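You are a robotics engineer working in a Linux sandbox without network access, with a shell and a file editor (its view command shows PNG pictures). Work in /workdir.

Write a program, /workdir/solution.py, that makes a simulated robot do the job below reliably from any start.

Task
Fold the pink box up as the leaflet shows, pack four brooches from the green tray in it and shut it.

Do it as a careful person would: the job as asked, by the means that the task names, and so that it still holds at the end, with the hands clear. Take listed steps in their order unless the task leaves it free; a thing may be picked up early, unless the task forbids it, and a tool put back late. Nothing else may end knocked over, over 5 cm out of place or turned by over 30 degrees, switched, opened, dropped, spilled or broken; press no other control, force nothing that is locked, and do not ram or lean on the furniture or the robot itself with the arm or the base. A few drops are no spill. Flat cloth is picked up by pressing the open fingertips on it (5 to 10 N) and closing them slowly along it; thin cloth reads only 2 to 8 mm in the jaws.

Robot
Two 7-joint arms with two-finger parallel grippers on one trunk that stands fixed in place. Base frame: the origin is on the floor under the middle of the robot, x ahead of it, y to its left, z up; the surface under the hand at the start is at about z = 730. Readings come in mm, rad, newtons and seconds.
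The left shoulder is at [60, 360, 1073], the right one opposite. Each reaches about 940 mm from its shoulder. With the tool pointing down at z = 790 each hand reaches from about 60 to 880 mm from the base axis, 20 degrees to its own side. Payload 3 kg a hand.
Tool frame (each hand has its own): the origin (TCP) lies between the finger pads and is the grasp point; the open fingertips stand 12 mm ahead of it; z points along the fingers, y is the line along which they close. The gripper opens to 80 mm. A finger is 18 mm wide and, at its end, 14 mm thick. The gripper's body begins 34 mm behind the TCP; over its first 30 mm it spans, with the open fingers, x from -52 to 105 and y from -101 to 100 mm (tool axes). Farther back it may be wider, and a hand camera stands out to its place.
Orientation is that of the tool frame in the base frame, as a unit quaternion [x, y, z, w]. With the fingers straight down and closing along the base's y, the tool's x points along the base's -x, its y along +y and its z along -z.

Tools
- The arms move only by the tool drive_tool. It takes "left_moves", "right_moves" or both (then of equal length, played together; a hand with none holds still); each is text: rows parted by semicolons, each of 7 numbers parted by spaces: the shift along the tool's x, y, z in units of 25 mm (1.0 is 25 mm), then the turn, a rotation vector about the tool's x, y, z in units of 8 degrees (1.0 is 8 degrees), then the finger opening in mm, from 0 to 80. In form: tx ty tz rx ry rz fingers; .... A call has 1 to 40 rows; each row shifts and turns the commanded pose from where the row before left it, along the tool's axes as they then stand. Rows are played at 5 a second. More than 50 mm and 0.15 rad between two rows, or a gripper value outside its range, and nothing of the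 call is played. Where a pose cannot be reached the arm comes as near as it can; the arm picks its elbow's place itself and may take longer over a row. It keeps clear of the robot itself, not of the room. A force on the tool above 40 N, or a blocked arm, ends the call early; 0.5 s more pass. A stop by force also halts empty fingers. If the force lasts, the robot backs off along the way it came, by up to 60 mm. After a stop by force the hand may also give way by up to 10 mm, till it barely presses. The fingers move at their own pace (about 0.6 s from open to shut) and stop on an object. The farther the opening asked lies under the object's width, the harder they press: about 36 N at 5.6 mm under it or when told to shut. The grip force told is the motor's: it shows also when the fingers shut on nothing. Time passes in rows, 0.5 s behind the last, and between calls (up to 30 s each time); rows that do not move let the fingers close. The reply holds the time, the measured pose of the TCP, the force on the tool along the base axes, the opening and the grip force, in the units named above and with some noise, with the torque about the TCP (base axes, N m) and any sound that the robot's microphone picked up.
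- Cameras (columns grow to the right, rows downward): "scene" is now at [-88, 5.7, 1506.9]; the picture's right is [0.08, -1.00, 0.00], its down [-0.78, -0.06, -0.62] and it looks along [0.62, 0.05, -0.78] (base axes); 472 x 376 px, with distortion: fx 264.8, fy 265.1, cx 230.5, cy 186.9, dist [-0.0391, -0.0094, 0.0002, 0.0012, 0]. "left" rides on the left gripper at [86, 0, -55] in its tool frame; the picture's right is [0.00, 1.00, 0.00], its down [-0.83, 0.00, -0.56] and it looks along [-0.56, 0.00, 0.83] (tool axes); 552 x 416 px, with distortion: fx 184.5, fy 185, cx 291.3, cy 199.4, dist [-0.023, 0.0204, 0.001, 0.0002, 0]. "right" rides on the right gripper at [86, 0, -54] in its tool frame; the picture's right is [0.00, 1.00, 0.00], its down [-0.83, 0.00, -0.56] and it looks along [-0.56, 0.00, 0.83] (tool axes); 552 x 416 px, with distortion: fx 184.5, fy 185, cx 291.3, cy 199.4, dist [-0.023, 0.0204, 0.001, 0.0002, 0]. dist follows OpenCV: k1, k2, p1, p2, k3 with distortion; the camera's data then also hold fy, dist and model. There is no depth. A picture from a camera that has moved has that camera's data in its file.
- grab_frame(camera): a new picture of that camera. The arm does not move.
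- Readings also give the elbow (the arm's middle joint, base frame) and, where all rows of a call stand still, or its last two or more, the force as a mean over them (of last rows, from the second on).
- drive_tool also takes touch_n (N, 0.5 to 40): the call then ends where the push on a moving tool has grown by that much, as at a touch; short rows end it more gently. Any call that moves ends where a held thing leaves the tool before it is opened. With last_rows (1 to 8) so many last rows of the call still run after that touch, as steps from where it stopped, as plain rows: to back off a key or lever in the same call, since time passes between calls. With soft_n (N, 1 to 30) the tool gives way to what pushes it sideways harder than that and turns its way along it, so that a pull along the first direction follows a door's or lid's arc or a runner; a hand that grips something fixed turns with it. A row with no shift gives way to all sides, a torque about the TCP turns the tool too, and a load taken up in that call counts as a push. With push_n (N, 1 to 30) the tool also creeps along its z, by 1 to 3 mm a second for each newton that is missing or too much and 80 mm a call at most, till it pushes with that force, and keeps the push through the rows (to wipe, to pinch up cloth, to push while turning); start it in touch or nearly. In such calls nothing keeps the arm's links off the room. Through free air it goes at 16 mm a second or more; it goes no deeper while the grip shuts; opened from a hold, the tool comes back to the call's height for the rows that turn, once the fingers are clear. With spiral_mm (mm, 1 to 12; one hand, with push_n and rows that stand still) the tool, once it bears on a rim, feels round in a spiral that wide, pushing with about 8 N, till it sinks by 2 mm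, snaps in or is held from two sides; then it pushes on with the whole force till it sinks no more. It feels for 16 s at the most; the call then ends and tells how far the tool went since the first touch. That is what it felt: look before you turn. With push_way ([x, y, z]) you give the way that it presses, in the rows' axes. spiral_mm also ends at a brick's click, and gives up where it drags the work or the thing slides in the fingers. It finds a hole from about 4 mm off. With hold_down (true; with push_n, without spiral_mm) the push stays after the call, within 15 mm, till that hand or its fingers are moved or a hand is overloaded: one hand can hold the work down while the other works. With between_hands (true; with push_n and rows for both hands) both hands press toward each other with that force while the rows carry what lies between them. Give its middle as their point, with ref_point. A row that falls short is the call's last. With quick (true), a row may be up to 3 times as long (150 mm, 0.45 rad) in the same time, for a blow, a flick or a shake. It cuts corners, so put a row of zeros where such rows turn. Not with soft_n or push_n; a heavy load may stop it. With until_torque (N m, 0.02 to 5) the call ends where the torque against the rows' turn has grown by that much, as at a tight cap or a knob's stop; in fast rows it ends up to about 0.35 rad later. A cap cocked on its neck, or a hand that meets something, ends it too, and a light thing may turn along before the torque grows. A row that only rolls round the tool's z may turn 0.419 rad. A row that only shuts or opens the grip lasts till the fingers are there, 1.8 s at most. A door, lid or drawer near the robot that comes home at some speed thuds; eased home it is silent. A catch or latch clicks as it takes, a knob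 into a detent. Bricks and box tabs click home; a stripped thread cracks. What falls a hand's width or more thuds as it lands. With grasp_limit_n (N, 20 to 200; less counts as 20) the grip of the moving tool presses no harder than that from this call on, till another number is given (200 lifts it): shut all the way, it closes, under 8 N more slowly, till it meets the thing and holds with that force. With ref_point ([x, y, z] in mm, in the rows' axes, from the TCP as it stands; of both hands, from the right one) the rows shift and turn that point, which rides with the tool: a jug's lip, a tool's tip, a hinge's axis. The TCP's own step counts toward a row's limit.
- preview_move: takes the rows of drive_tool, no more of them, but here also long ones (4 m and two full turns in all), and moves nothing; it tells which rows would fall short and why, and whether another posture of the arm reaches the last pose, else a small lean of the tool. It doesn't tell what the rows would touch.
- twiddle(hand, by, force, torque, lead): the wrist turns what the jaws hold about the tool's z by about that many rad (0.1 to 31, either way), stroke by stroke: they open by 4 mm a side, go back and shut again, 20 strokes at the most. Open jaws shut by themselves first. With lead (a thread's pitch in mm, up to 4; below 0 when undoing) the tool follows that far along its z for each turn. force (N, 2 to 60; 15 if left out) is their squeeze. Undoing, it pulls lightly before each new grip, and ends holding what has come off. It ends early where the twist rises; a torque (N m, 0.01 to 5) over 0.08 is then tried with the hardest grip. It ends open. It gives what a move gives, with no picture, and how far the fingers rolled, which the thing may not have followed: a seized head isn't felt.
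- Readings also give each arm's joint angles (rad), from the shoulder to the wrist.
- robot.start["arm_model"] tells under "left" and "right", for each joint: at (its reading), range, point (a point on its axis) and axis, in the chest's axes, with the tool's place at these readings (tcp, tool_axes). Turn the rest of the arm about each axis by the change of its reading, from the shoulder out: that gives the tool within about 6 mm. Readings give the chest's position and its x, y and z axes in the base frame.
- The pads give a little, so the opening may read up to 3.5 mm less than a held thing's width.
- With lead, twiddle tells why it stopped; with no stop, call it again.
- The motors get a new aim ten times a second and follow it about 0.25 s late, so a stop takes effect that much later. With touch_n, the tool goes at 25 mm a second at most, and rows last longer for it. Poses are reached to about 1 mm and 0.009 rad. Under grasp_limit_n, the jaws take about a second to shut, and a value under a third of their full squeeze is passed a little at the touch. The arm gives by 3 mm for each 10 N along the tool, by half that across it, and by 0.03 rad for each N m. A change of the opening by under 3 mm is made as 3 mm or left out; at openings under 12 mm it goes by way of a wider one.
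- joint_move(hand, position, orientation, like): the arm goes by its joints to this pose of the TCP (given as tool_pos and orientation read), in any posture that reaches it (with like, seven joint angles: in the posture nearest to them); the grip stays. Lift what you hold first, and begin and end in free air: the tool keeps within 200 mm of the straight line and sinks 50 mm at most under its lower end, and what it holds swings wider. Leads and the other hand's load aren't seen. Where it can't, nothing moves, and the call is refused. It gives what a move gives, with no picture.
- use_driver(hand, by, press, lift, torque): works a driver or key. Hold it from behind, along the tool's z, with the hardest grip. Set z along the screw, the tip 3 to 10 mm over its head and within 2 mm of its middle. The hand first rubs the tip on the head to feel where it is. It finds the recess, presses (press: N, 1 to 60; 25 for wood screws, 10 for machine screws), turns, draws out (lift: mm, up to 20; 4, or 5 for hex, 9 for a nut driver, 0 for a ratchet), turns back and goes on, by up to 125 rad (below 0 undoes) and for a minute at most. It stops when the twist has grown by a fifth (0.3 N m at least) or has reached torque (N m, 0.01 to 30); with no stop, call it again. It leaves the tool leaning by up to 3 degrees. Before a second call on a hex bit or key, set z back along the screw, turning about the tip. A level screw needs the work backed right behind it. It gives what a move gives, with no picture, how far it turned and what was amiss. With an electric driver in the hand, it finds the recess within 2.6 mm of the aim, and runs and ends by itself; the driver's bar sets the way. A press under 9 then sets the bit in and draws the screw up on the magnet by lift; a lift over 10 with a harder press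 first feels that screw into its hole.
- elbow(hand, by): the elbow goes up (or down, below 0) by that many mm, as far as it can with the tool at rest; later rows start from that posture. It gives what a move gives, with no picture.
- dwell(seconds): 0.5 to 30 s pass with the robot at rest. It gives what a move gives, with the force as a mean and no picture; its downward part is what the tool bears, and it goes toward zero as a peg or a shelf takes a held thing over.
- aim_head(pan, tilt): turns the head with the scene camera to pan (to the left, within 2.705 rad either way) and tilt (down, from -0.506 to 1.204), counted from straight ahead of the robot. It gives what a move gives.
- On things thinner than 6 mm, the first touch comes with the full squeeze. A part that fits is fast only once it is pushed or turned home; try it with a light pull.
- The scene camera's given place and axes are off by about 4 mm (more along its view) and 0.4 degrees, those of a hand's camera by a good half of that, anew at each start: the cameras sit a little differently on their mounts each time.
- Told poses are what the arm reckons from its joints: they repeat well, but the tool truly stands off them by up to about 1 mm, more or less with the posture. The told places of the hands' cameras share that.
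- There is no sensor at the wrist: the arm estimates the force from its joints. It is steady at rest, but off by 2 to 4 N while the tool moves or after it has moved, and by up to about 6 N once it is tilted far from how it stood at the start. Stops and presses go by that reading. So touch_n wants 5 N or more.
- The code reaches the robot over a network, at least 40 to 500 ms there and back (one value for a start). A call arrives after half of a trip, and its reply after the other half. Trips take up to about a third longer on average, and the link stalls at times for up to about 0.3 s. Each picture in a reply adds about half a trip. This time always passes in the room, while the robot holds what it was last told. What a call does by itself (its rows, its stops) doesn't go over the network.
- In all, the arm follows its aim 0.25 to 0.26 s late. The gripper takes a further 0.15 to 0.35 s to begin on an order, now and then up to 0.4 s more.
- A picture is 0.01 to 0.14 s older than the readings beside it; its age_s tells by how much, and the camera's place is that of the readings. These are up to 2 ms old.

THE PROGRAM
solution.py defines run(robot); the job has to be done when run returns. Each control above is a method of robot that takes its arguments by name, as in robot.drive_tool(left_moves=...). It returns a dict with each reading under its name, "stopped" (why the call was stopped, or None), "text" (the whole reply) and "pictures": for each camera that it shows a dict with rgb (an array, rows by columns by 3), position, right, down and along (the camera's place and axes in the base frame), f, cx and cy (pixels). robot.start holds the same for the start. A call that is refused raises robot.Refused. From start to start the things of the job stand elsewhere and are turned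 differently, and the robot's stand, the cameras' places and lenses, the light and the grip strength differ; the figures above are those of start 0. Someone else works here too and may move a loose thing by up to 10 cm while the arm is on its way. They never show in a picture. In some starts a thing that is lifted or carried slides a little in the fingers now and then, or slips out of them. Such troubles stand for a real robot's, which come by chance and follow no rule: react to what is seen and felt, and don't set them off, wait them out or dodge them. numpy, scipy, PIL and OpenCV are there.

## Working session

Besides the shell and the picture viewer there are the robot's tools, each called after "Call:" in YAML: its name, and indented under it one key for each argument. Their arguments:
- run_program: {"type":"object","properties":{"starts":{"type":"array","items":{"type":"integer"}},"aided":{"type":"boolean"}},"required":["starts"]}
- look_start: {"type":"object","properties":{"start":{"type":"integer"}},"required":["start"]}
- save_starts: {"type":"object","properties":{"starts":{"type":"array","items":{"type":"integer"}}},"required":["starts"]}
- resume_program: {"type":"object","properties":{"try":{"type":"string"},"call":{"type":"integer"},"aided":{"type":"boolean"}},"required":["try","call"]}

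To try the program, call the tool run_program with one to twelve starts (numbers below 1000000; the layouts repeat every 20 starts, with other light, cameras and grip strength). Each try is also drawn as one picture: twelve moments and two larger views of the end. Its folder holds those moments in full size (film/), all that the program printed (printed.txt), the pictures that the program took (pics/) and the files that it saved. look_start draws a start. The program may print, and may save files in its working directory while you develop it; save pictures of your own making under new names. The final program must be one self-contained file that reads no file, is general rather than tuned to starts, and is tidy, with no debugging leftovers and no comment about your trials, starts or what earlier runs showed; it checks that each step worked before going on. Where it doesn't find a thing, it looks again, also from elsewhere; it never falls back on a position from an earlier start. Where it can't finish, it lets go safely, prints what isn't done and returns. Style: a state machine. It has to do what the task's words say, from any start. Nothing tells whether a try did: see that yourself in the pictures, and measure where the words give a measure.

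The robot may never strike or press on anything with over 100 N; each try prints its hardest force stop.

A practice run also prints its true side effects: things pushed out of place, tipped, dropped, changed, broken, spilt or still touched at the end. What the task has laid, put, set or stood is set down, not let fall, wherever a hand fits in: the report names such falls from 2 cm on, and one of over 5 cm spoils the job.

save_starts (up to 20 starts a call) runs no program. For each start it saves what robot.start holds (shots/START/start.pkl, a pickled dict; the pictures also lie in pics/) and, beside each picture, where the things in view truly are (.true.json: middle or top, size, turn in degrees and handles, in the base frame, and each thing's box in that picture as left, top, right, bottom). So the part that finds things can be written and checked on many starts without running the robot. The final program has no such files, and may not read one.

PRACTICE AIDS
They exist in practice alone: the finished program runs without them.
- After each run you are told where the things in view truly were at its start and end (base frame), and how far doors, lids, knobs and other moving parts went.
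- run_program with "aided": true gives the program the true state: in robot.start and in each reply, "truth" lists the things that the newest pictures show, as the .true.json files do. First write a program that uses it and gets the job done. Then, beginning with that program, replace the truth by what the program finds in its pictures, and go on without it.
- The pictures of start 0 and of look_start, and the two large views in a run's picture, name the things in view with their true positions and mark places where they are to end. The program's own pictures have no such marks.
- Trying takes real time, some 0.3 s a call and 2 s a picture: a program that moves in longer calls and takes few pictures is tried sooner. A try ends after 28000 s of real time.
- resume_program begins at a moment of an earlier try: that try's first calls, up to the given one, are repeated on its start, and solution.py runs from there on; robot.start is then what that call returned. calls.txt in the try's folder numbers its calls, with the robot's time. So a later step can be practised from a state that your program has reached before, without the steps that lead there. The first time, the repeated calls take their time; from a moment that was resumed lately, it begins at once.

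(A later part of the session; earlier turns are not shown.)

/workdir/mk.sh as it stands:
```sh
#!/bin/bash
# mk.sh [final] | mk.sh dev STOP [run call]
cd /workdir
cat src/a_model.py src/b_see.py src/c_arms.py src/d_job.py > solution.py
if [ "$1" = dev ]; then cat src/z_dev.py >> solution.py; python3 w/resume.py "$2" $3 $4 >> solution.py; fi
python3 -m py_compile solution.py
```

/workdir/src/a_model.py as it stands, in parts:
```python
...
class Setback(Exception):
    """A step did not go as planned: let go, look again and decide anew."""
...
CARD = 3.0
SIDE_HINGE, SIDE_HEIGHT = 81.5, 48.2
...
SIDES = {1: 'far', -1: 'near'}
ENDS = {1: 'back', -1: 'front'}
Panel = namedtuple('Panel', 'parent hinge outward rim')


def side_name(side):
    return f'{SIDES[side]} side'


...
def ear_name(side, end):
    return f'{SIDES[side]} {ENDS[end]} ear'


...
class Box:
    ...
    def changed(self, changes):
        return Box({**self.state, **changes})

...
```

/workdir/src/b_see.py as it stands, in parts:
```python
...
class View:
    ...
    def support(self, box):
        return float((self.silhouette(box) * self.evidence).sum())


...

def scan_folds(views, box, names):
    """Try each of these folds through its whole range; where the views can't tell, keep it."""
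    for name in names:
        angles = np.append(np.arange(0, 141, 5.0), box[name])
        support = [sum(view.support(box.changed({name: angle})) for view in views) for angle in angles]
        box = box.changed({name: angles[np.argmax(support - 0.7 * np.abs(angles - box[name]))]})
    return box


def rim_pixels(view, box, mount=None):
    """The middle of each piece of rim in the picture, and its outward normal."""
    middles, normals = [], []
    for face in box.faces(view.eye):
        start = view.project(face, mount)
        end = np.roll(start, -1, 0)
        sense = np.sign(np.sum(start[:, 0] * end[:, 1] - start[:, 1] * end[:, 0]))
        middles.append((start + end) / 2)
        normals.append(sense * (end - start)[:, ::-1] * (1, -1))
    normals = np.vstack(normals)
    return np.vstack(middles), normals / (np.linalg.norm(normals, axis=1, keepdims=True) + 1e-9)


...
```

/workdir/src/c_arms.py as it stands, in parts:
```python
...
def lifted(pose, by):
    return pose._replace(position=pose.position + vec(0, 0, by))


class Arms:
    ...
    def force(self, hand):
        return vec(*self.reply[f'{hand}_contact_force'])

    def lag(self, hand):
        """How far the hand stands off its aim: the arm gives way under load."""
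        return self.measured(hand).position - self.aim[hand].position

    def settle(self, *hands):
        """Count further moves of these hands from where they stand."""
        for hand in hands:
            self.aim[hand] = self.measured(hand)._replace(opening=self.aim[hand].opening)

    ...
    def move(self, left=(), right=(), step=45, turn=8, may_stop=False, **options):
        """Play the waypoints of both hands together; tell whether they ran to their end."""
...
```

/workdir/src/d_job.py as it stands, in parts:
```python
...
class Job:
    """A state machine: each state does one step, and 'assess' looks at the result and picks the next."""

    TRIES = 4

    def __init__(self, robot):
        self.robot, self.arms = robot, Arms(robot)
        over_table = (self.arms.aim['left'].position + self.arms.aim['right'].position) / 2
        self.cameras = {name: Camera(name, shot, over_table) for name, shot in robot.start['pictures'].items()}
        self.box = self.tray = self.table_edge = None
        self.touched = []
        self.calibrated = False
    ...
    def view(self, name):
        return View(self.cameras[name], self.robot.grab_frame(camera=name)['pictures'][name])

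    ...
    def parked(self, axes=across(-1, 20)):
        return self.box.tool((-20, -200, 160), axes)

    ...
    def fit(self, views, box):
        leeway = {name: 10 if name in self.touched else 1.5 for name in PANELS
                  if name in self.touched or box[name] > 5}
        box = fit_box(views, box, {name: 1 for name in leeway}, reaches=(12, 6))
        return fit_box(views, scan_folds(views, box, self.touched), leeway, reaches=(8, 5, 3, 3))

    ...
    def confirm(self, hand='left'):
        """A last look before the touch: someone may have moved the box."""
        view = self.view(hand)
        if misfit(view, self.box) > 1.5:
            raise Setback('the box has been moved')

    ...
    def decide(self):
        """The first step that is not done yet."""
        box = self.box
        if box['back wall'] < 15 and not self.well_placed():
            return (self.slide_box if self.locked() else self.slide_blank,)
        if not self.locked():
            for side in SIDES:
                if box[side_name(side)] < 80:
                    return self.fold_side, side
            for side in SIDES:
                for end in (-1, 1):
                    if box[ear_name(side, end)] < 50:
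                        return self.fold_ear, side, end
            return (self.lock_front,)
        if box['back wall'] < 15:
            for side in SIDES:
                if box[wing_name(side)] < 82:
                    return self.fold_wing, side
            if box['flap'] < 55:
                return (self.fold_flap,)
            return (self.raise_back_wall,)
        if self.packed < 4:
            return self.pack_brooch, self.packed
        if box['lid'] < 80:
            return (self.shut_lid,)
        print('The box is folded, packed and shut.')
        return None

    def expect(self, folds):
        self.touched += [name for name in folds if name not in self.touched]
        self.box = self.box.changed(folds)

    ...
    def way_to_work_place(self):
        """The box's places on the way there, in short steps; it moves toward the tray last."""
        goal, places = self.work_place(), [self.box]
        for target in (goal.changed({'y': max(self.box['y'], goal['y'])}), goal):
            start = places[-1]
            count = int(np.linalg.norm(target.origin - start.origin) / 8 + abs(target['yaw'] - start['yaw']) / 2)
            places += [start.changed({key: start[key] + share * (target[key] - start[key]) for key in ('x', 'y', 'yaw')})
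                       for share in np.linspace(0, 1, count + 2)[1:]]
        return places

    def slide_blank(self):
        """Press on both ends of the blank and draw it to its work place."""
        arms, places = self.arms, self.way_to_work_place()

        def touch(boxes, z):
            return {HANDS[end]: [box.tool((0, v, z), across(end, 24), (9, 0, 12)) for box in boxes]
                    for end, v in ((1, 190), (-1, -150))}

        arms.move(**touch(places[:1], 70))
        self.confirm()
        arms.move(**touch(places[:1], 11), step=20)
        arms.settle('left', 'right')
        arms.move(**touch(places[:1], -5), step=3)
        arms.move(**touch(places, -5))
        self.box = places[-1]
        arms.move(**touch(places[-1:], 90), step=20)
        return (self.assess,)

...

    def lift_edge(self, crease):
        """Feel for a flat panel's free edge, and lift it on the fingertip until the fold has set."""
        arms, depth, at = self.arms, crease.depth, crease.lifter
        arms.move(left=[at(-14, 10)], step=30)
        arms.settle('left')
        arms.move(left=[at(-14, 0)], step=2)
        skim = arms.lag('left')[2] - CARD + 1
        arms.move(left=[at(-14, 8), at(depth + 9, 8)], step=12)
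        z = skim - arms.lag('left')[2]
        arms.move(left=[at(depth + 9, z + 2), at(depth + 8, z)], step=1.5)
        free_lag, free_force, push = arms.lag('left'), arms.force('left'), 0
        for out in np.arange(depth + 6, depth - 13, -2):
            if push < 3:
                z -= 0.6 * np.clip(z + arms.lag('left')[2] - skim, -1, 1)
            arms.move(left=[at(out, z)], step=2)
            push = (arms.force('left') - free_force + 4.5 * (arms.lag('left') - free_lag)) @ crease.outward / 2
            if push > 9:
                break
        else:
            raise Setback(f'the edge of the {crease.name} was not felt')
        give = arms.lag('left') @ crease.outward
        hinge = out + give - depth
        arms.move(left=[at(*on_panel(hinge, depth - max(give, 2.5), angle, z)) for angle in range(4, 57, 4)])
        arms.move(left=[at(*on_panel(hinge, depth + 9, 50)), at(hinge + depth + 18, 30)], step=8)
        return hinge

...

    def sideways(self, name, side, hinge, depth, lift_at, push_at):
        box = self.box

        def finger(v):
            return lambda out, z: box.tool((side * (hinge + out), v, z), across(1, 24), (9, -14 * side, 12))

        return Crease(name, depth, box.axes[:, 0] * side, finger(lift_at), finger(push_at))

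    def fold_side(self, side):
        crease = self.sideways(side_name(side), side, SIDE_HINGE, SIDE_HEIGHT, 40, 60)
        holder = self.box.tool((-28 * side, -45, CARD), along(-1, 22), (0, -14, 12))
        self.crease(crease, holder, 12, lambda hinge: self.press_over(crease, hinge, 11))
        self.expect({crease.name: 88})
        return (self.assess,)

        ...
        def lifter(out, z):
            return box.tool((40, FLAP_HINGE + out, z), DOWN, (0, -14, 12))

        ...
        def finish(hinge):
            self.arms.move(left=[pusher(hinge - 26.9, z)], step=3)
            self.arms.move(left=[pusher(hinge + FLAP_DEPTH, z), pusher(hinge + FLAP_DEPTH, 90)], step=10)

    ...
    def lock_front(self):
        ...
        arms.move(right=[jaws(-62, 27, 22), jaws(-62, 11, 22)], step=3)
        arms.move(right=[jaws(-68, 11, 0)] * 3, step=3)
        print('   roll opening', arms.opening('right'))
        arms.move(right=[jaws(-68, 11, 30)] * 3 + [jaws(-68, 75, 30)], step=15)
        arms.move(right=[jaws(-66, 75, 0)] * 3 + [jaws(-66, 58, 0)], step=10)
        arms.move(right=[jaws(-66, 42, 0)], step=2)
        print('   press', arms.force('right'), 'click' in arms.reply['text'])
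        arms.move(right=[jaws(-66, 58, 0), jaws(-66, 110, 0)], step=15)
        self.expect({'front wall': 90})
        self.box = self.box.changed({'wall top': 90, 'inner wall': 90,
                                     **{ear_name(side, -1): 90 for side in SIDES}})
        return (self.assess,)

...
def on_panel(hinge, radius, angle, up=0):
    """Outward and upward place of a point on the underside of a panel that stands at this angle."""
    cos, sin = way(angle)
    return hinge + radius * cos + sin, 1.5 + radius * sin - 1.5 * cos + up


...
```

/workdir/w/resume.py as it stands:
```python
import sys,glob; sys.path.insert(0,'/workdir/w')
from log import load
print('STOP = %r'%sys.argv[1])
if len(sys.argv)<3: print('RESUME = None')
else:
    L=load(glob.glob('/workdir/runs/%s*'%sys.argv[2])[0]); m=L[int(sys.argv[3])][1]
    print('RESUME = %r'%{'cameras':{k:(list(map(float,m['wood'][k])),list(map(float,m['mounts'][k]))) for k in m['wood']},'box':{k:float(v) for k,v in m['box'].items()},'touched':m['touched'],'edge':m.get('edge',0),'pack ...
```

```bash
cd /workdir/src; python3 - <<'E'
s=open('b_see.py').read()
old=s[s.index('def scan_folds('):s.index('def rim_pixels(')]
s=s.replace(old,'''def scan_folds(views, box, names):
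    """Try each of these folds through its whole range; where the views can't tell, keep it."""
    for name in names:
        together = ROLLED if name == 'front wall' else (name,)
        trials = [box] + [box.changed(dict.fromkeys(together, angle))
                          for angle in range(-50 if 'ear' in name else 0, 111, 5)]
        box = max(trials, key=lambda trial: sum(view.support(trial) for view in views)
                  - 0.7 * abs(trial[name] - box[name]))
    return box


''')
open('b_see.py','w').write(s)
s=open('a_model.py').read()
s=s.replace("ENDS = {1: 'back', -1: 'front'}\n","ENDS = {1: 'back', -1: 'front'}\nROLLED = ('front wall', 'wall top', 'inner wall')\n")
open('a_model.py','w').write(s)
s=open('d_job.py').read()
old=s[s.index("    def lift_edge(self, crease):"):s.index("    def sideways(")]
s=s.replace(old,'''    def skim_height(self, crease):
        """Touch the card beside the hinge, to learn at what aim the fingertip just clears the table."""
        arms, at = self.arms, crease.lifter
        arms.move(left=[at(-14, 10)], step=30)
        arms.settle('left')
        arms.move(left=[at(-14, 0)], step=2)
        skim = arms.lag('left')[2] - CARD + 1
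        arms.move(left=[at(-14, 8), at(crease.depth + 9, 8)], step=12)
        return skim

    def lift_edge(self, crease, skim):
        """Feel for a flat panel's free edge, and lift it on the fingertip until the fold has set."""
        arms, depth, at = self.arms, crease.depth, crease.lifter
        z = skim - arms.lag('left')[2]
        arms.move(left=[at(depth + 9, z + 2), at(depth + 7, z)], step=1.5)
        free_lag, free_force, push = arms.lag('left'), arms.force('left'), 0
        for out in np.arange(depth + 5, depth - 13, -2):
            if push < 3:
                z -= 0.6 * np.clip(z + arms.lag('left')[2] - skim, -1, 1)
            arms.move(left=[at(out, z)], step=2)
            push = (arms.force('left') - free_force + 4.5 * (arms.lag('left') - free_lag)) @ crease.outward / 2
            if push > 7:
                break
        else:
            raise Setback(f'the edge of the {crease.name} was not felt')
        give = arms.lag('left') @ crease.outward
        hinge = out + give - depth
        print('   hinge %.1f give %.1f push %.1f' % (hinge, give, push))
        arms.move(left=[at(*on_panel(hinge, depth - np.interp(angle, [0, 12, 56], [3.5, 4.5, 5]), angle, z))
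                        for angle in (0, 2, *range(6, 57, 5))])
        arms.move(left=[at(*on_panel(hinge, depth + 9, 50)), at(hinge + depth + 18, 30)], step=8)
        return hinge - 1

    def crease(self, crease, holder, press, finish):
        """Fold a panel up and past its place, for it springs back, while the right hand holds the card down."""
        arms, depth, at = self.arms, crease.depth, crease.pusher
        flat = self.box[crease.name] < 18
        arms.move(left=[crease.lifter(-14, 80) if flat else at(depth + 18, 80)],
                  right=[self.parked(self.box.axes.T @ holder.axes)])
        self.confirm()
        self.touched.append(crease.name)
        skim = self.skim_height(crease) if flat else None
        arms.move(right=[lifted(holder, 100), lifted(holder, 50), lifted(holder, 25), lifted(holder, 8)])
        arms.settle('right')
        arms.move(right=[lifted(holder, -press)], step=3)
        hinge = self.lift_edge(crease, skim) if flat else 0
        arms.move(left=[at(hinge + depth + out, z) for out, z in ((18, 24), (11, 12), (8, 4), (0, 4))], step=8)
        arms.move(left=[at(*on_panel(hinge, depth - 1.5, angle, -12)) for angle in range(24, 73, 6)])
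        finish(hinge)
        arms.move(right=[lifted(holder, 10), lifted(holder, 100)], step=25)

    def press_over(self, crease, hinge, gap):
        """Lay a standing panel over inward until its edge is this near the card."""
        depth, at, z = crease.depth, crease.pusher, 0.66 * crease.depth
        self.arms.move(left=[at(hinge, z), at(hinge - depth / 2, z), at(hinge - depth - 3, z - 3)], step=5)
        self.arms.move(left=[at(hinge - depth - 3, gap)], step=3)
        self.arms.move(left=[at(hinge - depth - 3, z), at(hinge - depth / 2, depth),
                             at(hinge, depth + 12), at(hinge, 90)], step=10)

''')
s=s.replace("SIDE_HINGE, SIDE_HEIGHT, 40, 60)","SIDE_HINGE, SIDE_HEIGHT, 25, 55)").replace("(-28 * side, -45, CARD)","(-28 * side, -55, CARD)")
s=s.replace("""        self.crease(crease, holder, 12, lambda hinge: self.press_over(crease, hinge, 11))
        self.expect({crease.name: 88})""","""        self.crease(crease, holder, 12, lambda hinge: self.press_over(crease, hinge, 23))
        self.expect({crease.name: 79, **{ear_name(side, end): -10 for end in ENDS}})""")
s=s.replace("if box[side_name(side)] < 80:","if box[side_name(side)] < 62:")
s=s.replace("np.linalg.norm(target.origin - start.origin) / 8 + abs(target['yaw'] - start['yaw']) / 2)","np.linalg.norm(target.origin - start.origin) / 20 + abs(target['yaw'] - start['yaw']) / 5)")
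s=s.replace("arms.move(**touch(places, -5))","arms.move(**touch(places, -5), may_stop=True)")
s=s.replace("""        self.box = places[-1]
        arms.move(**touch(places[-1:], 90), step=20)""","""        self.box = places[-1]
        arms.move(**{hand: [lifted(aim, 95)] for hand, aim in arms.aim.items()}, step=20)""")
s=s.replace("""        self.expect({'front wall': 90})
        self.box = self.box.changed({'wall top': 90, 'inner wall': 90,
                                     **{ear_name(side, -1): 90 for side in SIDES}})""","""        self.box = self.box.changed({**dict.fromkeys(ROLLED, 90), **{side_name(side): 89 for side in SIDES},
                                     **{ear_name(side, -1): 90 for side in SIDES}})""")
s=s.replace("if name in self.touched or box[name] > 5}","if name in self.touched or abs(box[name]) > 3}")
s=s.replace("TRIES = 4","TRIES = 5")
open('d_job.py','w').write(s)
E
cd ..; ./mk.sh dev pack_brooch; python3 w/fake.py 5 | head -4 | cut -c1-200
```

```text
[9 t17] slide_blank m0.0 a1.00 at 511 183 y26.8 |
[19 t33] fold_side 1 m0.0 a1.00 at 438 160 y0.0 |
fold_side: the edge of the far side was not felt
[43 t72] fold_side 1 m0.0 a1.00 at 438 160 y0.0 | fs 2/0
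```

Call:
run_program:
  starts: [5]
  aided: true

```text
start 5: the program ran to its end; ended at 393 s after 207 calls; force stops 4, the hardest at 40 N; side effects: brooch box lid is still touched; brooch box left dust is still touched; picture: runs/051_start5/film.png
truly, at the start (base frame, mm): pink box middle [504.0, 180.0, 731.0], turned 26.0 degrees; brooch middle [675.0, -160.0, 746.0], turned -29.0 degrees; pink box inside top [503.0, 181.0, 733.0], turned 26.0 degrees; brooch middle [639.0, -225.0, 746.0], turned 51.0 degrees; brooch middle [573.0, -189.0, 746.0], turned 91.0 degrees; brooch middle [609.0, -123.0, 746.0], turned 11.0 degrees; pink box right front ear middle [642.0, 139.0, 731.0], turned to -0.0 degrees (shut 90.0, open 0.0); box leaflet middle [789.0, 286.0, 863.0], turned -81.0 degrees; pink box front wall middle [546.0, 94.0, 731.0], turned to -0.0 degrees (shut 90.0, open 0.0); pink box wall top middle [559.0, 69.0, 731.0], turned to -0.0 degrees (shut 90.0, open 0.0); pink box right side middle [599.0, 227.0, 731.0], turned to -0.0 degrees (shut 90.0, open 0.0); pink box inner wall middle [571.0, 44.0, 731.0], turned to -0.0 degrees (shut 90.0, open 0.0); pink box right back ear middle [556.0, 313.0, 731.0], turned to 0.0 degrees (shut 90.0, open 0.0); pink box left front ear middle [452.0, 46.0, 731.0], turned to -0.0 degrees (shut 90.0, open 0.0); green tray middle [624.0, -175.0, 735.0], turned 151.0 degrees; pink box back wall middle [461.0, 266.0, 731.0], turned to -0.0 degrees (shut 90.0, open 0.0)
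truly, at the end (base frame, mm): pink box middle [368.0, -61.0, 732.0], turned 83.0 degrees; brooch middle [675.0, -160.0, 746.0], turned -29.0 degrees; pink box inside top [366.0, -61.0, 734.0], turned 83.0 degrees; brooch middle [639.0, -225.0, 746.0], turned 51.0 degrees; brooch middle [609.0, -123.0, 746.0], turned 11.0 degrees; pink box inner wall middle [446.0, -71.0, 785.0], turned to 56.0 degrees (shut 90.0, open 0.0); pink box wall top middle [469.0, -74.0, 773.0], turned to 52.9 degrees (shut 90.0, open 0.0); pink box right front ear middle [448.0, -14.0, 760.0], turned to 81.0 degrees (shut 90.0, open 0.0); pink box front wall middle [455.0, -72.0, 751.0], turned to 51.6 degrees (shut 90.0, open 0.0); pink box right side middle [379.0, 23.0, 757.0], turned to 81.9 degrees (shut 90.0, open 0.0); pink box left front ear middle [434.0, -126.0, 760.0], turned to 81.0 degrees (shut 90.0, open 0.0); pink box right back ear middle [308.0, 5.0, 761.0], turned to 89.6 degrees (shut 90.0, open 0.0); pink box left side middle [358.0, -145.0, 757.0], turned to 81.9 degrees (shut 90.0, open 0.0); pink box left back ear middle [294.0, -110.0, 761.0], turned to 90.5 degrees (shut 90.0, open 0.0); pink box back wall middle [273.0, -49.0, 734.0], turned to 2.0 degrees (shut 90.0, open 0.0); pink box lid middle [183.0, -38.0, 740.0], turned to 1.8 degrees (shut 90.0, open 0.0)
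truly, parts that move: pink box right front ear turns from 90 (shut) to 0 (open) degrees: -0 at the start, -25.5 to 146.4 on the way, 81 at the end; pink box front wall turns from 90 (shut) to 0 (open) degrees: -0 at the start, -0 to 90.5 on the way, 51.6 at the end; pink box wall top turns from 90 (shut) to 0 (open) degrees: -0 at the start, -0.2 to 98.5 on the way, 52.9 at the end; pink box right side turns from 90 (shut) to 0 (open) degrees: -0 at the start, -0 to 146.2 on the way, 81.9 at the end; pink box inner wall turns from 90 (shut) to 0 (open) degrees: -0 at the start, -0 to 99.9 on the way, 56 at the end; pink box right back ear turns from 90 (shut) to 0 (open) degrees: 0 at the start, -25.5 to 172 on the way, 89.6 at the end; pink box left front ear turns from 90 (shut) to 0 (open) degrees: -0 at the start, -8.4 to 147.1 on the way, 81 at the end; pink box back wall turns from 90 (shut) to 0 (open) degrees: -0 at the start, -1.5 to 2 on the way, 2 at the end
[9 t16] slide_blank m0.0 a0.92 true 504 180 y26 err -1.4 -1.2 0.5 |
[19 t33] slide_blank m0.0 a0.90 true 465 174 y8 err -2.6 -1.2 0.3 |
[29 t48] slide_blank m0.0 a0.88 true 453 166 y3 err -2.1 -0.8 0.2 |
[39 t62] fold_side 1 m0.0 a0.89 true 446 163 y1 err -2.2 -0.8 0.3 |
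   hinge 1.6 give 2.6 push 9.6
[63 t110] fold_side -1 m0.0 a0.89 true 441 166 y6 err -2.6 -1.2 -0.2 | fs 76/79 fbe -11/-10 ffe -10/-10
   hinge -3.8 give 3.2 push 8.1
fold_side: stopped in row 15 (right hand): the force on the tool passed its limit at 40 N (the readings are from after the stop); the commanded pose is now the measured one
[93 t168] slide_blank m0.0 a0.94 true 482 163 y-4 err -1.9 -0.6 0.3 | fs 77/78 fbe -9/-10 ffe -10/-10 ns 76/76
[103 t182] slide_blank m0.0 a0.95 true 476 164 y-4 err -1.7 -0.1 0.2 | fs 77/78 fbe -9/-10 ffe -10/-10 ns 77/76
[113 t198] fold_ear 1 -1 m0.0 a0.94 true 462 164 y-3 err -2.1 -0.3 0.4 | fs 77/78 fbe -9/-10 ffe -10/-10 ns 77/76
[125 t224] fold_ear 1 1 m0.0 a0.89 true 461 164 y-2 err -1.3 -0.4 -0.5 | fs 79/79 fbe -9/-10 ffe 82/75 ns 76/75
[139 t252] fold_ear -1 -1 m0.0 a0.88 true 460 164 y-2 err -1.6 0.0 -0.6 | fs 80/79 fbe 90/91 ffe 82/75 ns 75/75
[151 t276] fold_ear -1 1 m0.0 a0.85 true 459 164 y-3 err -1.1 -0.0 0.3 | fs 79/79 fbe 90/90 ffe 82/75 ns 77/76 nfe 77/76
[165 t306] lock_front m0.0 a0.90 true 457 164 y-3 err -1.1 -0.0 0.3 | fs 78/79 fbe 90/90 ffe 82/75 ns 78/76 nbe 91/91 nfe 77/76
   roll opening 21.1
   press [-0.3 -0.9  0. ] False
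assess: the box is not where it was
survey: the box or the tray is not in sight
survey: the box or the tray is not in sight
survey: the box or the tray is not in sight
survey: the box or the tray is not in sight
{'scene': array([0., 0., 0., 0., 0., 0.]), 'right': array([ 1.5,  2.8,  5.6, -0.1, -0.2, -0.1]), 'left': array([6.3, 3.3, 1.2, 0.3, 0. , 0.3])} 336.0
```

```bash
cd /workdir; ls; ls src w runs | head -150; wc -l src/*; cat mk.sh
```

```text
__pycache__
lib0.py
lib1.py
main.py
mk.sh
pics
runs
shots
solution.py
src
start0
steps.py
tools.py
w
runs:
002_start0
003_start0
004_start9
005_start17
006_start17
007_start17
008_start17
009_start17
010_start17
011_start17
012_start17
013_start17
014_start17
015_start17
016_start17
017_start17
018_start17
019_start17
020_start17
021_start17
022_start17
023_start17
024_start17
025_start17
026_start17
027_start17
028_start17
029_start17
030_start17
031_start17
032_start17
033_start17
034_start17
035_start17
036_start17
037_start17
038_start17
039_start17
040_start17
041_start17
042_start17
043_start17
044_start17
045_start17
046_start17
047_start17
048_start14
048_start5
049_start14
049_start5
050_start14
050_start5
051_start5

src:
a_model.py
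b_see.py
c_arms.py
d_job.py
z_dev.py

w:
all0.png
all1.png
arm.py
dev.py
fake.py
geom.py
hand.py
l003.png
l005.png
lay.py
log.py
maps.py
o.png
o2.png
outline.py
p.sh
resume.py
s0.png
sc.py
t1.py
t2.py
t3.py
t4.py
tr.py
  142 src/a_model.py
  232 src/b_see.py
   86 src/c_arms.py
  455 src/d_job.py
   57 src/z_dev.py
  972 total
#!/bin/bash
# mk.sh [final] | mk.sh dev STOP [run call]
cd /workdir
cat src/a_model.py src/b_see.py src/c_arms.py src/d_job.py > solution.py
if [ "$1" = dev ]; then cat src/z_dev.py >> solution.py; python3 w/resume.py "$2" $3 $4 >> solution.py; fi
python3 -m py_compile solution.py
```

```bash
cd /workdir; cat src/a_model.py src/c_arms.py src/z_dev.py
```

```text
"""Fold the pink box, pack four brooches from the green tray in it and shut it.

Lengths are in mm and angles in degrees.  The box frame lies on the table under
the middle of the box's base: v points toward the lid and u to the far side.
"""
from collections import Counter, namedtuple

import cv2
import numpy as np
from scipy.spatial.transform import Rotation

TABLE = 730.0
DOWN = np.diag([-1.0, 1.0, -1.0])
Pose = namedtuple('Pose', 'position axes opening')


class Setback(Exception):
    """A step did not go as planned: let go, look again and decide anew."""


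def vec(*values):
    return np.array(values, float)


def way(angle):
    return vec(np.cos(np.radians(angle)), np.sin(np.radians(angle)))


def turn_about(axis, angle):
    return cv2.Rodrigues(np.radians(angle) * np.asarray(axis, float))[0]


def along(end, lean):
    """Tool axes with the jaws closing along v, the wrist leaning to that end of the box."""
    return turn_about((1, 0, 0), -end * lean) @ DOWN


def across(end, lean):
    """Tool axes with the jaws closing along u, wrist and camera toward that end of the box."""
    return turn_about((1, 0, 0), -end * lean) @ turn_about((0, 0, 1), -90 * end) @ DOWN


# ------------------------------------------------------------------ the box

CARD = 3.0
SIDE_HINGE, SIDE_HEIGHT = 81.5, 48.2
EAR_HINGE = 68.0
WALL_HINGE, WALL_HEIGHT = 71.5, 49.0
LID_LENGTH = 133.5
WING_HINGE, WING_DEPTH = 76.7, 39.0
FLAP_HINGE, FLAP_DEPTH = 254.0, 39.5
SIDES = {1: 'far', -1: 'near'}
ENDS = {1: 'back', -1: 'front'}
ROLLED = ('front wall', 'wall top', 'inner wall')
Panel = namedtuple('Panel', 'parent hinge outward rim')


def side_name(side):
    return f'{SIDES[side]} side'


def wing_name(side):
    return f'{SIDES[side]} wing'


def ear_name(side, end):
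    return f'{SIDES[side]} {ENDS[end]} ear'


def lay_out_blank():
    """The panels of the flat blank, each with its hinge and points round its rim."""
    panels = {}

    def add(name, parent, hinge, outward, corners):
        corners = np.array(corners, float)
        rim = [np.linspace(a, b, max(1, round(np.linalg.norm(b - a) / 6)), endpoint=False)
               for a, b in zip(corners, np.roll(corners, -1, 0))]
        panels[name] = Panel(parent, vec(*hinge, CARD / 2), vec(*outward, 0), np.vstack(rim))

    def add_strip(name, parent, v0, v1, u0, u1):
        add(name, parent, (0, v0), (0, np.sign(v1 - v0)), [(-u0, v0), (u0, v0), (u1, v1), (-u1, v1)])

    add_strip('base', None, -WALL_HINGE, WALL_HINGE, SIDE_HINGE, SIDE_HINGE)
    add_strip('front wall', 'base', -WALL_HINGE, -120.5, 80.5, 80.5)
    add_strip('wall top', 'front wall', -120.5, -127.5, 78, 78)
    tabbed = [(78, -127.5), (75.5, -173), (62, -173), (60, -176), (28, -176), (26, -173)]
    add('inner wall', 'wall top', (0, -127.5), (0, -1), tabbed + [(-u, v) for u, v in tabbed[::-1]])
    add_strip('back wall', 'base', WALL_HINGE, 120.5, 80.5, 80.5)
    add_strip('lid', 'back wall', 120.5, FLAP_HINGE, WING_HINGE, WING_HINGE)
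    add_strip('flap', 'lid', FLAP_HINGE, FLAP_HINGE + FLAP_DEPTH, 71, 60.5)
    for side in SIDES:
        wall = [(81.5, -68), (129.7, -68), (129.7, 68), (81.5, 68)]
        wing = [(76.7, 126.5), (86, 129.5), (100, 143), (109, 157), (116, 173.5), (116, 231), (76.7, 247)]
        ear = [(83.5, 68), (127.8, 68), (127.8, 106), (118, 126.5), (83.5, 126.5)]
        add(side_name(side), 'base', (side * SIDE_HINGE, 0), (side, 0), wall * vec(side, 1))
        add(wing_name(side), 'lid', (side * WING_HINGE, 0), (side, 0), wing * vec(side, 1))
        for end in ENDS:
            add(ear_name(side, end), side_name(side), (0, end * EAR_HINGE), (0, end), ear * vec(side, end))
    return panels


PANELS = lay_out_blank()


class Box:
    """Where the box lies ('x', 'y', 'yaw') and how far each of its panels is folded."""

    def __init__(self, state):
        self.state = {**dict.fromkeys(PANELS, 0.0), **state}
        self.origin = vec(self['x'], self['y'], TABLE)
        self.axes = turn_about((0, 0, 1), self['yaw'])

    def __getitem__(self, key):
        return self.state[key]

    def changed(self, changes):
        return Box({**self.state, **changes})

    def to_base(self, point):
        return self.origin + self.axes @ np.asarray(point, float)

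    def to_box(self, point):
        return (point - self.origin) @ self.axes

    def tool(self, point, axes, spot=(0, 0, 12), opening=0):
        """The pose that brings a spot of the tool to a point, with these axes (box frame)."""
        axes = self.axes @ axes
        return Pose(self.to_base(point) - axes @ vec(*spot), axes, opening)

    def faces(self, eye):
        """The rim of each panel's face that is turned to the eye, in the base frame."""
        frames, faces = {None: (self.axes, self.origin)}, []
        for name, panel in PANELS.items():
            axes, origin = frames[panel.parent]
            fold = turn_about((panel.outward[1], -panel.outward[0], 0), self[name])
            axes, origin = axes @ fold, origin + axes @ (panel.hinge - fold @ panel.hinge)
            frames[name] = axes, origin
            depth = CARD if (eye - origin) @ axes[:, 2] > CARD / 2 else 0
            faces.append(panel.rim @ axes[:, :2].T + origin + depth * axes[:, 2])
        return faces


# ------------------------------------------------------------------- motion

HANDS = {1: 'left', -1: 'right'}


def lifted(pose, by):
    return pose._replace(position=pose.position + vec(0, 0, by))


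class Arms:
    """Drives the hands through waypoints and remembers where each was last sent."""

    def __init__(self, robot):
        self.robot, self.reply = robot, robot.start
        self.aim = {hand: self.measured(hand) for hand in HANDS.values()}

    def measured(self, hand):
        return Pose(vec(*self.reply[f'{hand}_tool_pos']),
                    Rotation.from_quat(self.reply[f'{hand}_orientation']).as_matrix(),
                    float(np.clip(self.reply[f'{hand}_opening'], 0, 80)))

    def opening(self, hand):
        return self.measured(hand).opening

    def force(self, hand):
        return vec(*self.reply[f'{hand}_contact_force'])

    def lag(self, hand):
        """How far the hand stands off its aim: the arm gives way under load."""
        return self.measured(hand).position - self.aim[hand].position

    def settle(self, *hands):
        """Count further moves of these hands from where they stand."""
        for hand in hands:
            self.aim[hand] = self.measured(hand)._replace(opening=self.aim[hand].opening)

    def path(self, hand, waypoints, step, turn):
        last, poses = self.aim[hand], []
        for goal in waypoints:
            shift, twist = goal.position - last.position, Rotation.from_matrix(last.axes.T @ goal.axes).as_rotvec()
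            count = max(1, int(np.ceil(max(np.linalg.norm(shift) / step,
                                           np.degrees(np.linalg.norm(twist)) / turn) - 1e-6)))
            poses += [Pose(last.position + shift * share, last.axes @ Rotation.from_rotvec(twist * share).as_matrix(),
                           goal.opening) for share in np.arange(1, count + 1) / count]
            last = goal
        return poses

    def rows(self, hand, poses):
        rows = []
        for last, pose in zip([self.aim[hand], *poses], poses):
            twist = np.degrees(Rotation.from_matrix(last.axes.T @ pose.axes).as_rotvec())
            row = [*(pose.position - last.position) @ last.axes / 25, *twist / 8, pose.opening]
            rows.append(' '.join(f'{number:.5f}' for number in row))
        return '; '.join(rows)

    def move(self, left=(), right=(), step=45, turn=8, may_stop=False, **options):
        """Play the waypoints of both hands together; tell whether they ran to their end."""
        paths = {hand: self.path(hand, waypoints, step, turn)
                 for hand, waypoints in (('left', left), ('right', right)) if waypoints}
        length = max(map(len, paths.values()))
        for first in range(0, length, 40):
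            parts = {hand: (path + path[-1:] * length)[first:min(first + 40, length)] for hand, path in paths.items()}
            try:
                self.reply = self.robot.drive_tool(
                    **{f'{hand}_moves': self.rows(hand, part) for hand, part in parts.items()}, **options)
            except self.robot.Refused as refusal:
                raise Setback(f'a move was refused ({refusal})') from None
            self.aim.update({hand: part[-1] for hand, part in parts.items()})
            short = [hand for hand in parts
                     if np.linalg.norm(self.lag(hand)) > 5 + 0.8 * np.linalg.norm(self.force(hand))]
            if self.reply['stopped'] or short:
                self.settle(*(HANDS.values() if self.reply['stopped'] and not may_stop else parts))
                if may_stop:
                    return False
                raise Setback(self.reply['stopped'] or f'the {short[0]} hand fell short')
        return True

    def one(self, hand, waypoints, **options):
        return self.move(**{hand: waypoints}, **options)

    def grip(self, hand, opening, **options):
        """Set the jaws where the hand stands and tell how wide they ended."""
        self.one(hand, [self.aim[hand]._replace(opening=opening)] * 3, **options)
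        return self.opening(hand)




# ---- development wrapper
import pickle
np.set_printoptions(precision=1, suppress=True, linewidth=220)
TRUE = {'far side': 'right side', 'near side': 'left side', 'far front ear': 'right front ear', 'far back ear': 'right back ear',
        'near front ear': 'left front ear', 'near back ear': 'left back ear', 'far wing': 'right lid wing', 'near wing': 'left lid wing',
        'flap': 'lid flap'}
short = lambda k: ''.join(w[0] for w in k.split()) if ' ' in k else k


class Logged:
    def __init__(s, r): s.r, s.start, s.Refused, s.n, s.truth, s.job = r, r.start, r.Refused, 0, {}, None; s.note(r.start)
    def note(s, reply):
        for x in reply.get('truth') or []: s.truth[x['name'].replace('pink box ', '')] = x
        s.t = reply.get('t', getattr(s, 't', 0))
    def __getattr__(s, name):
        def call(**kw):
            reply = getattr(s.r, name)(**kw); s.n += 1; s.note(reply)
            with open('log.pkl', 'ab') as f:
                pickle.dump(({k: v for k, v in reply.items() if k != 'pictures'},
                             {'call': name, 'n': s.n, 'aim': {h: tuple(p) for h, p in s.job.arms.aim.items()}, 'box': s.job.box and s.job.box.state,
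                              'touched': list(s.job.touched), 'edge': s.job.table_edge, 'packed': s.job.packed, 'mounts': {k: c.mount for k, c in s.job.cameras.items()},
                              'wood': {k: c.wood for k, c in s.job.cameras.items()}}), f)
            return reply
        return call


def run(robot):
    r = Logged(robot)
    if RESUME: robot.start['pictures'] = {}
    job = r.job = Job(r)
    if RESUME:
        for k, (wood, mount) in RESUME['cameras'].items():
            c = job.cameras[k] = Camera.__new__(Camera); c.name, c.wood, c.mount = k, vec(*wood), vec(*mount)
        job.box = Box(RESUME['box']); job.calibrated = True; job.touched = RESUME['touched']; job.packed = RESUME.get('packed', 0)
        job.table_edge = RESUME['edge']; job.tray = find_tray(job.view('scene'))
        first = [job.survey]
        job.survey = lambda: (setattr(job, 'survey', first[0]), (job.assess,))[1]
    def report(tag):
        b, T = job.box, r.truth; x = T.get('pink box'); s = '[%d t%.0f] %s' % (r.n, r.t, tag)
        if x: s += ' true %.0f %.0f y%.0f err %.1f %.1f %.1f |' % (*x['centre'][:2], x['yaw'], b['x'] - x['centre'][0], b['y'] - x['centre'][1], b['yaw'] - x['yaw'])
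        else: s += ' at %.0f %.0f y%.1f |' % (b['x'], b['y'], b['yaw'])
        for k in PANELS:
            t = T.get(TRUE.get(k, k), {}).get('now', 0)
            if abs(t) > 1 or abs(b[k]) > 1: s += ' %s %.0f/%.0f' % (short(k), b[k], t)
        print(s)
    decide = job.decide
    def deciding():
        state = decide()
        report('%s m%.1f a%.2f' % (state and ' '.join([state[0].__name__, *map(str, state[1:])]), misfit(job.views[0], job.box), agreement(job.views, job.box)))
        if state and STOP and state[0].__name__ == STOP: return None
        return state
    job.decide = deciding
    try: job.run()
    except SystemExit: pass
    print({k: c.mount for k, c in job.cameras.items()}, job.table_edge)
```

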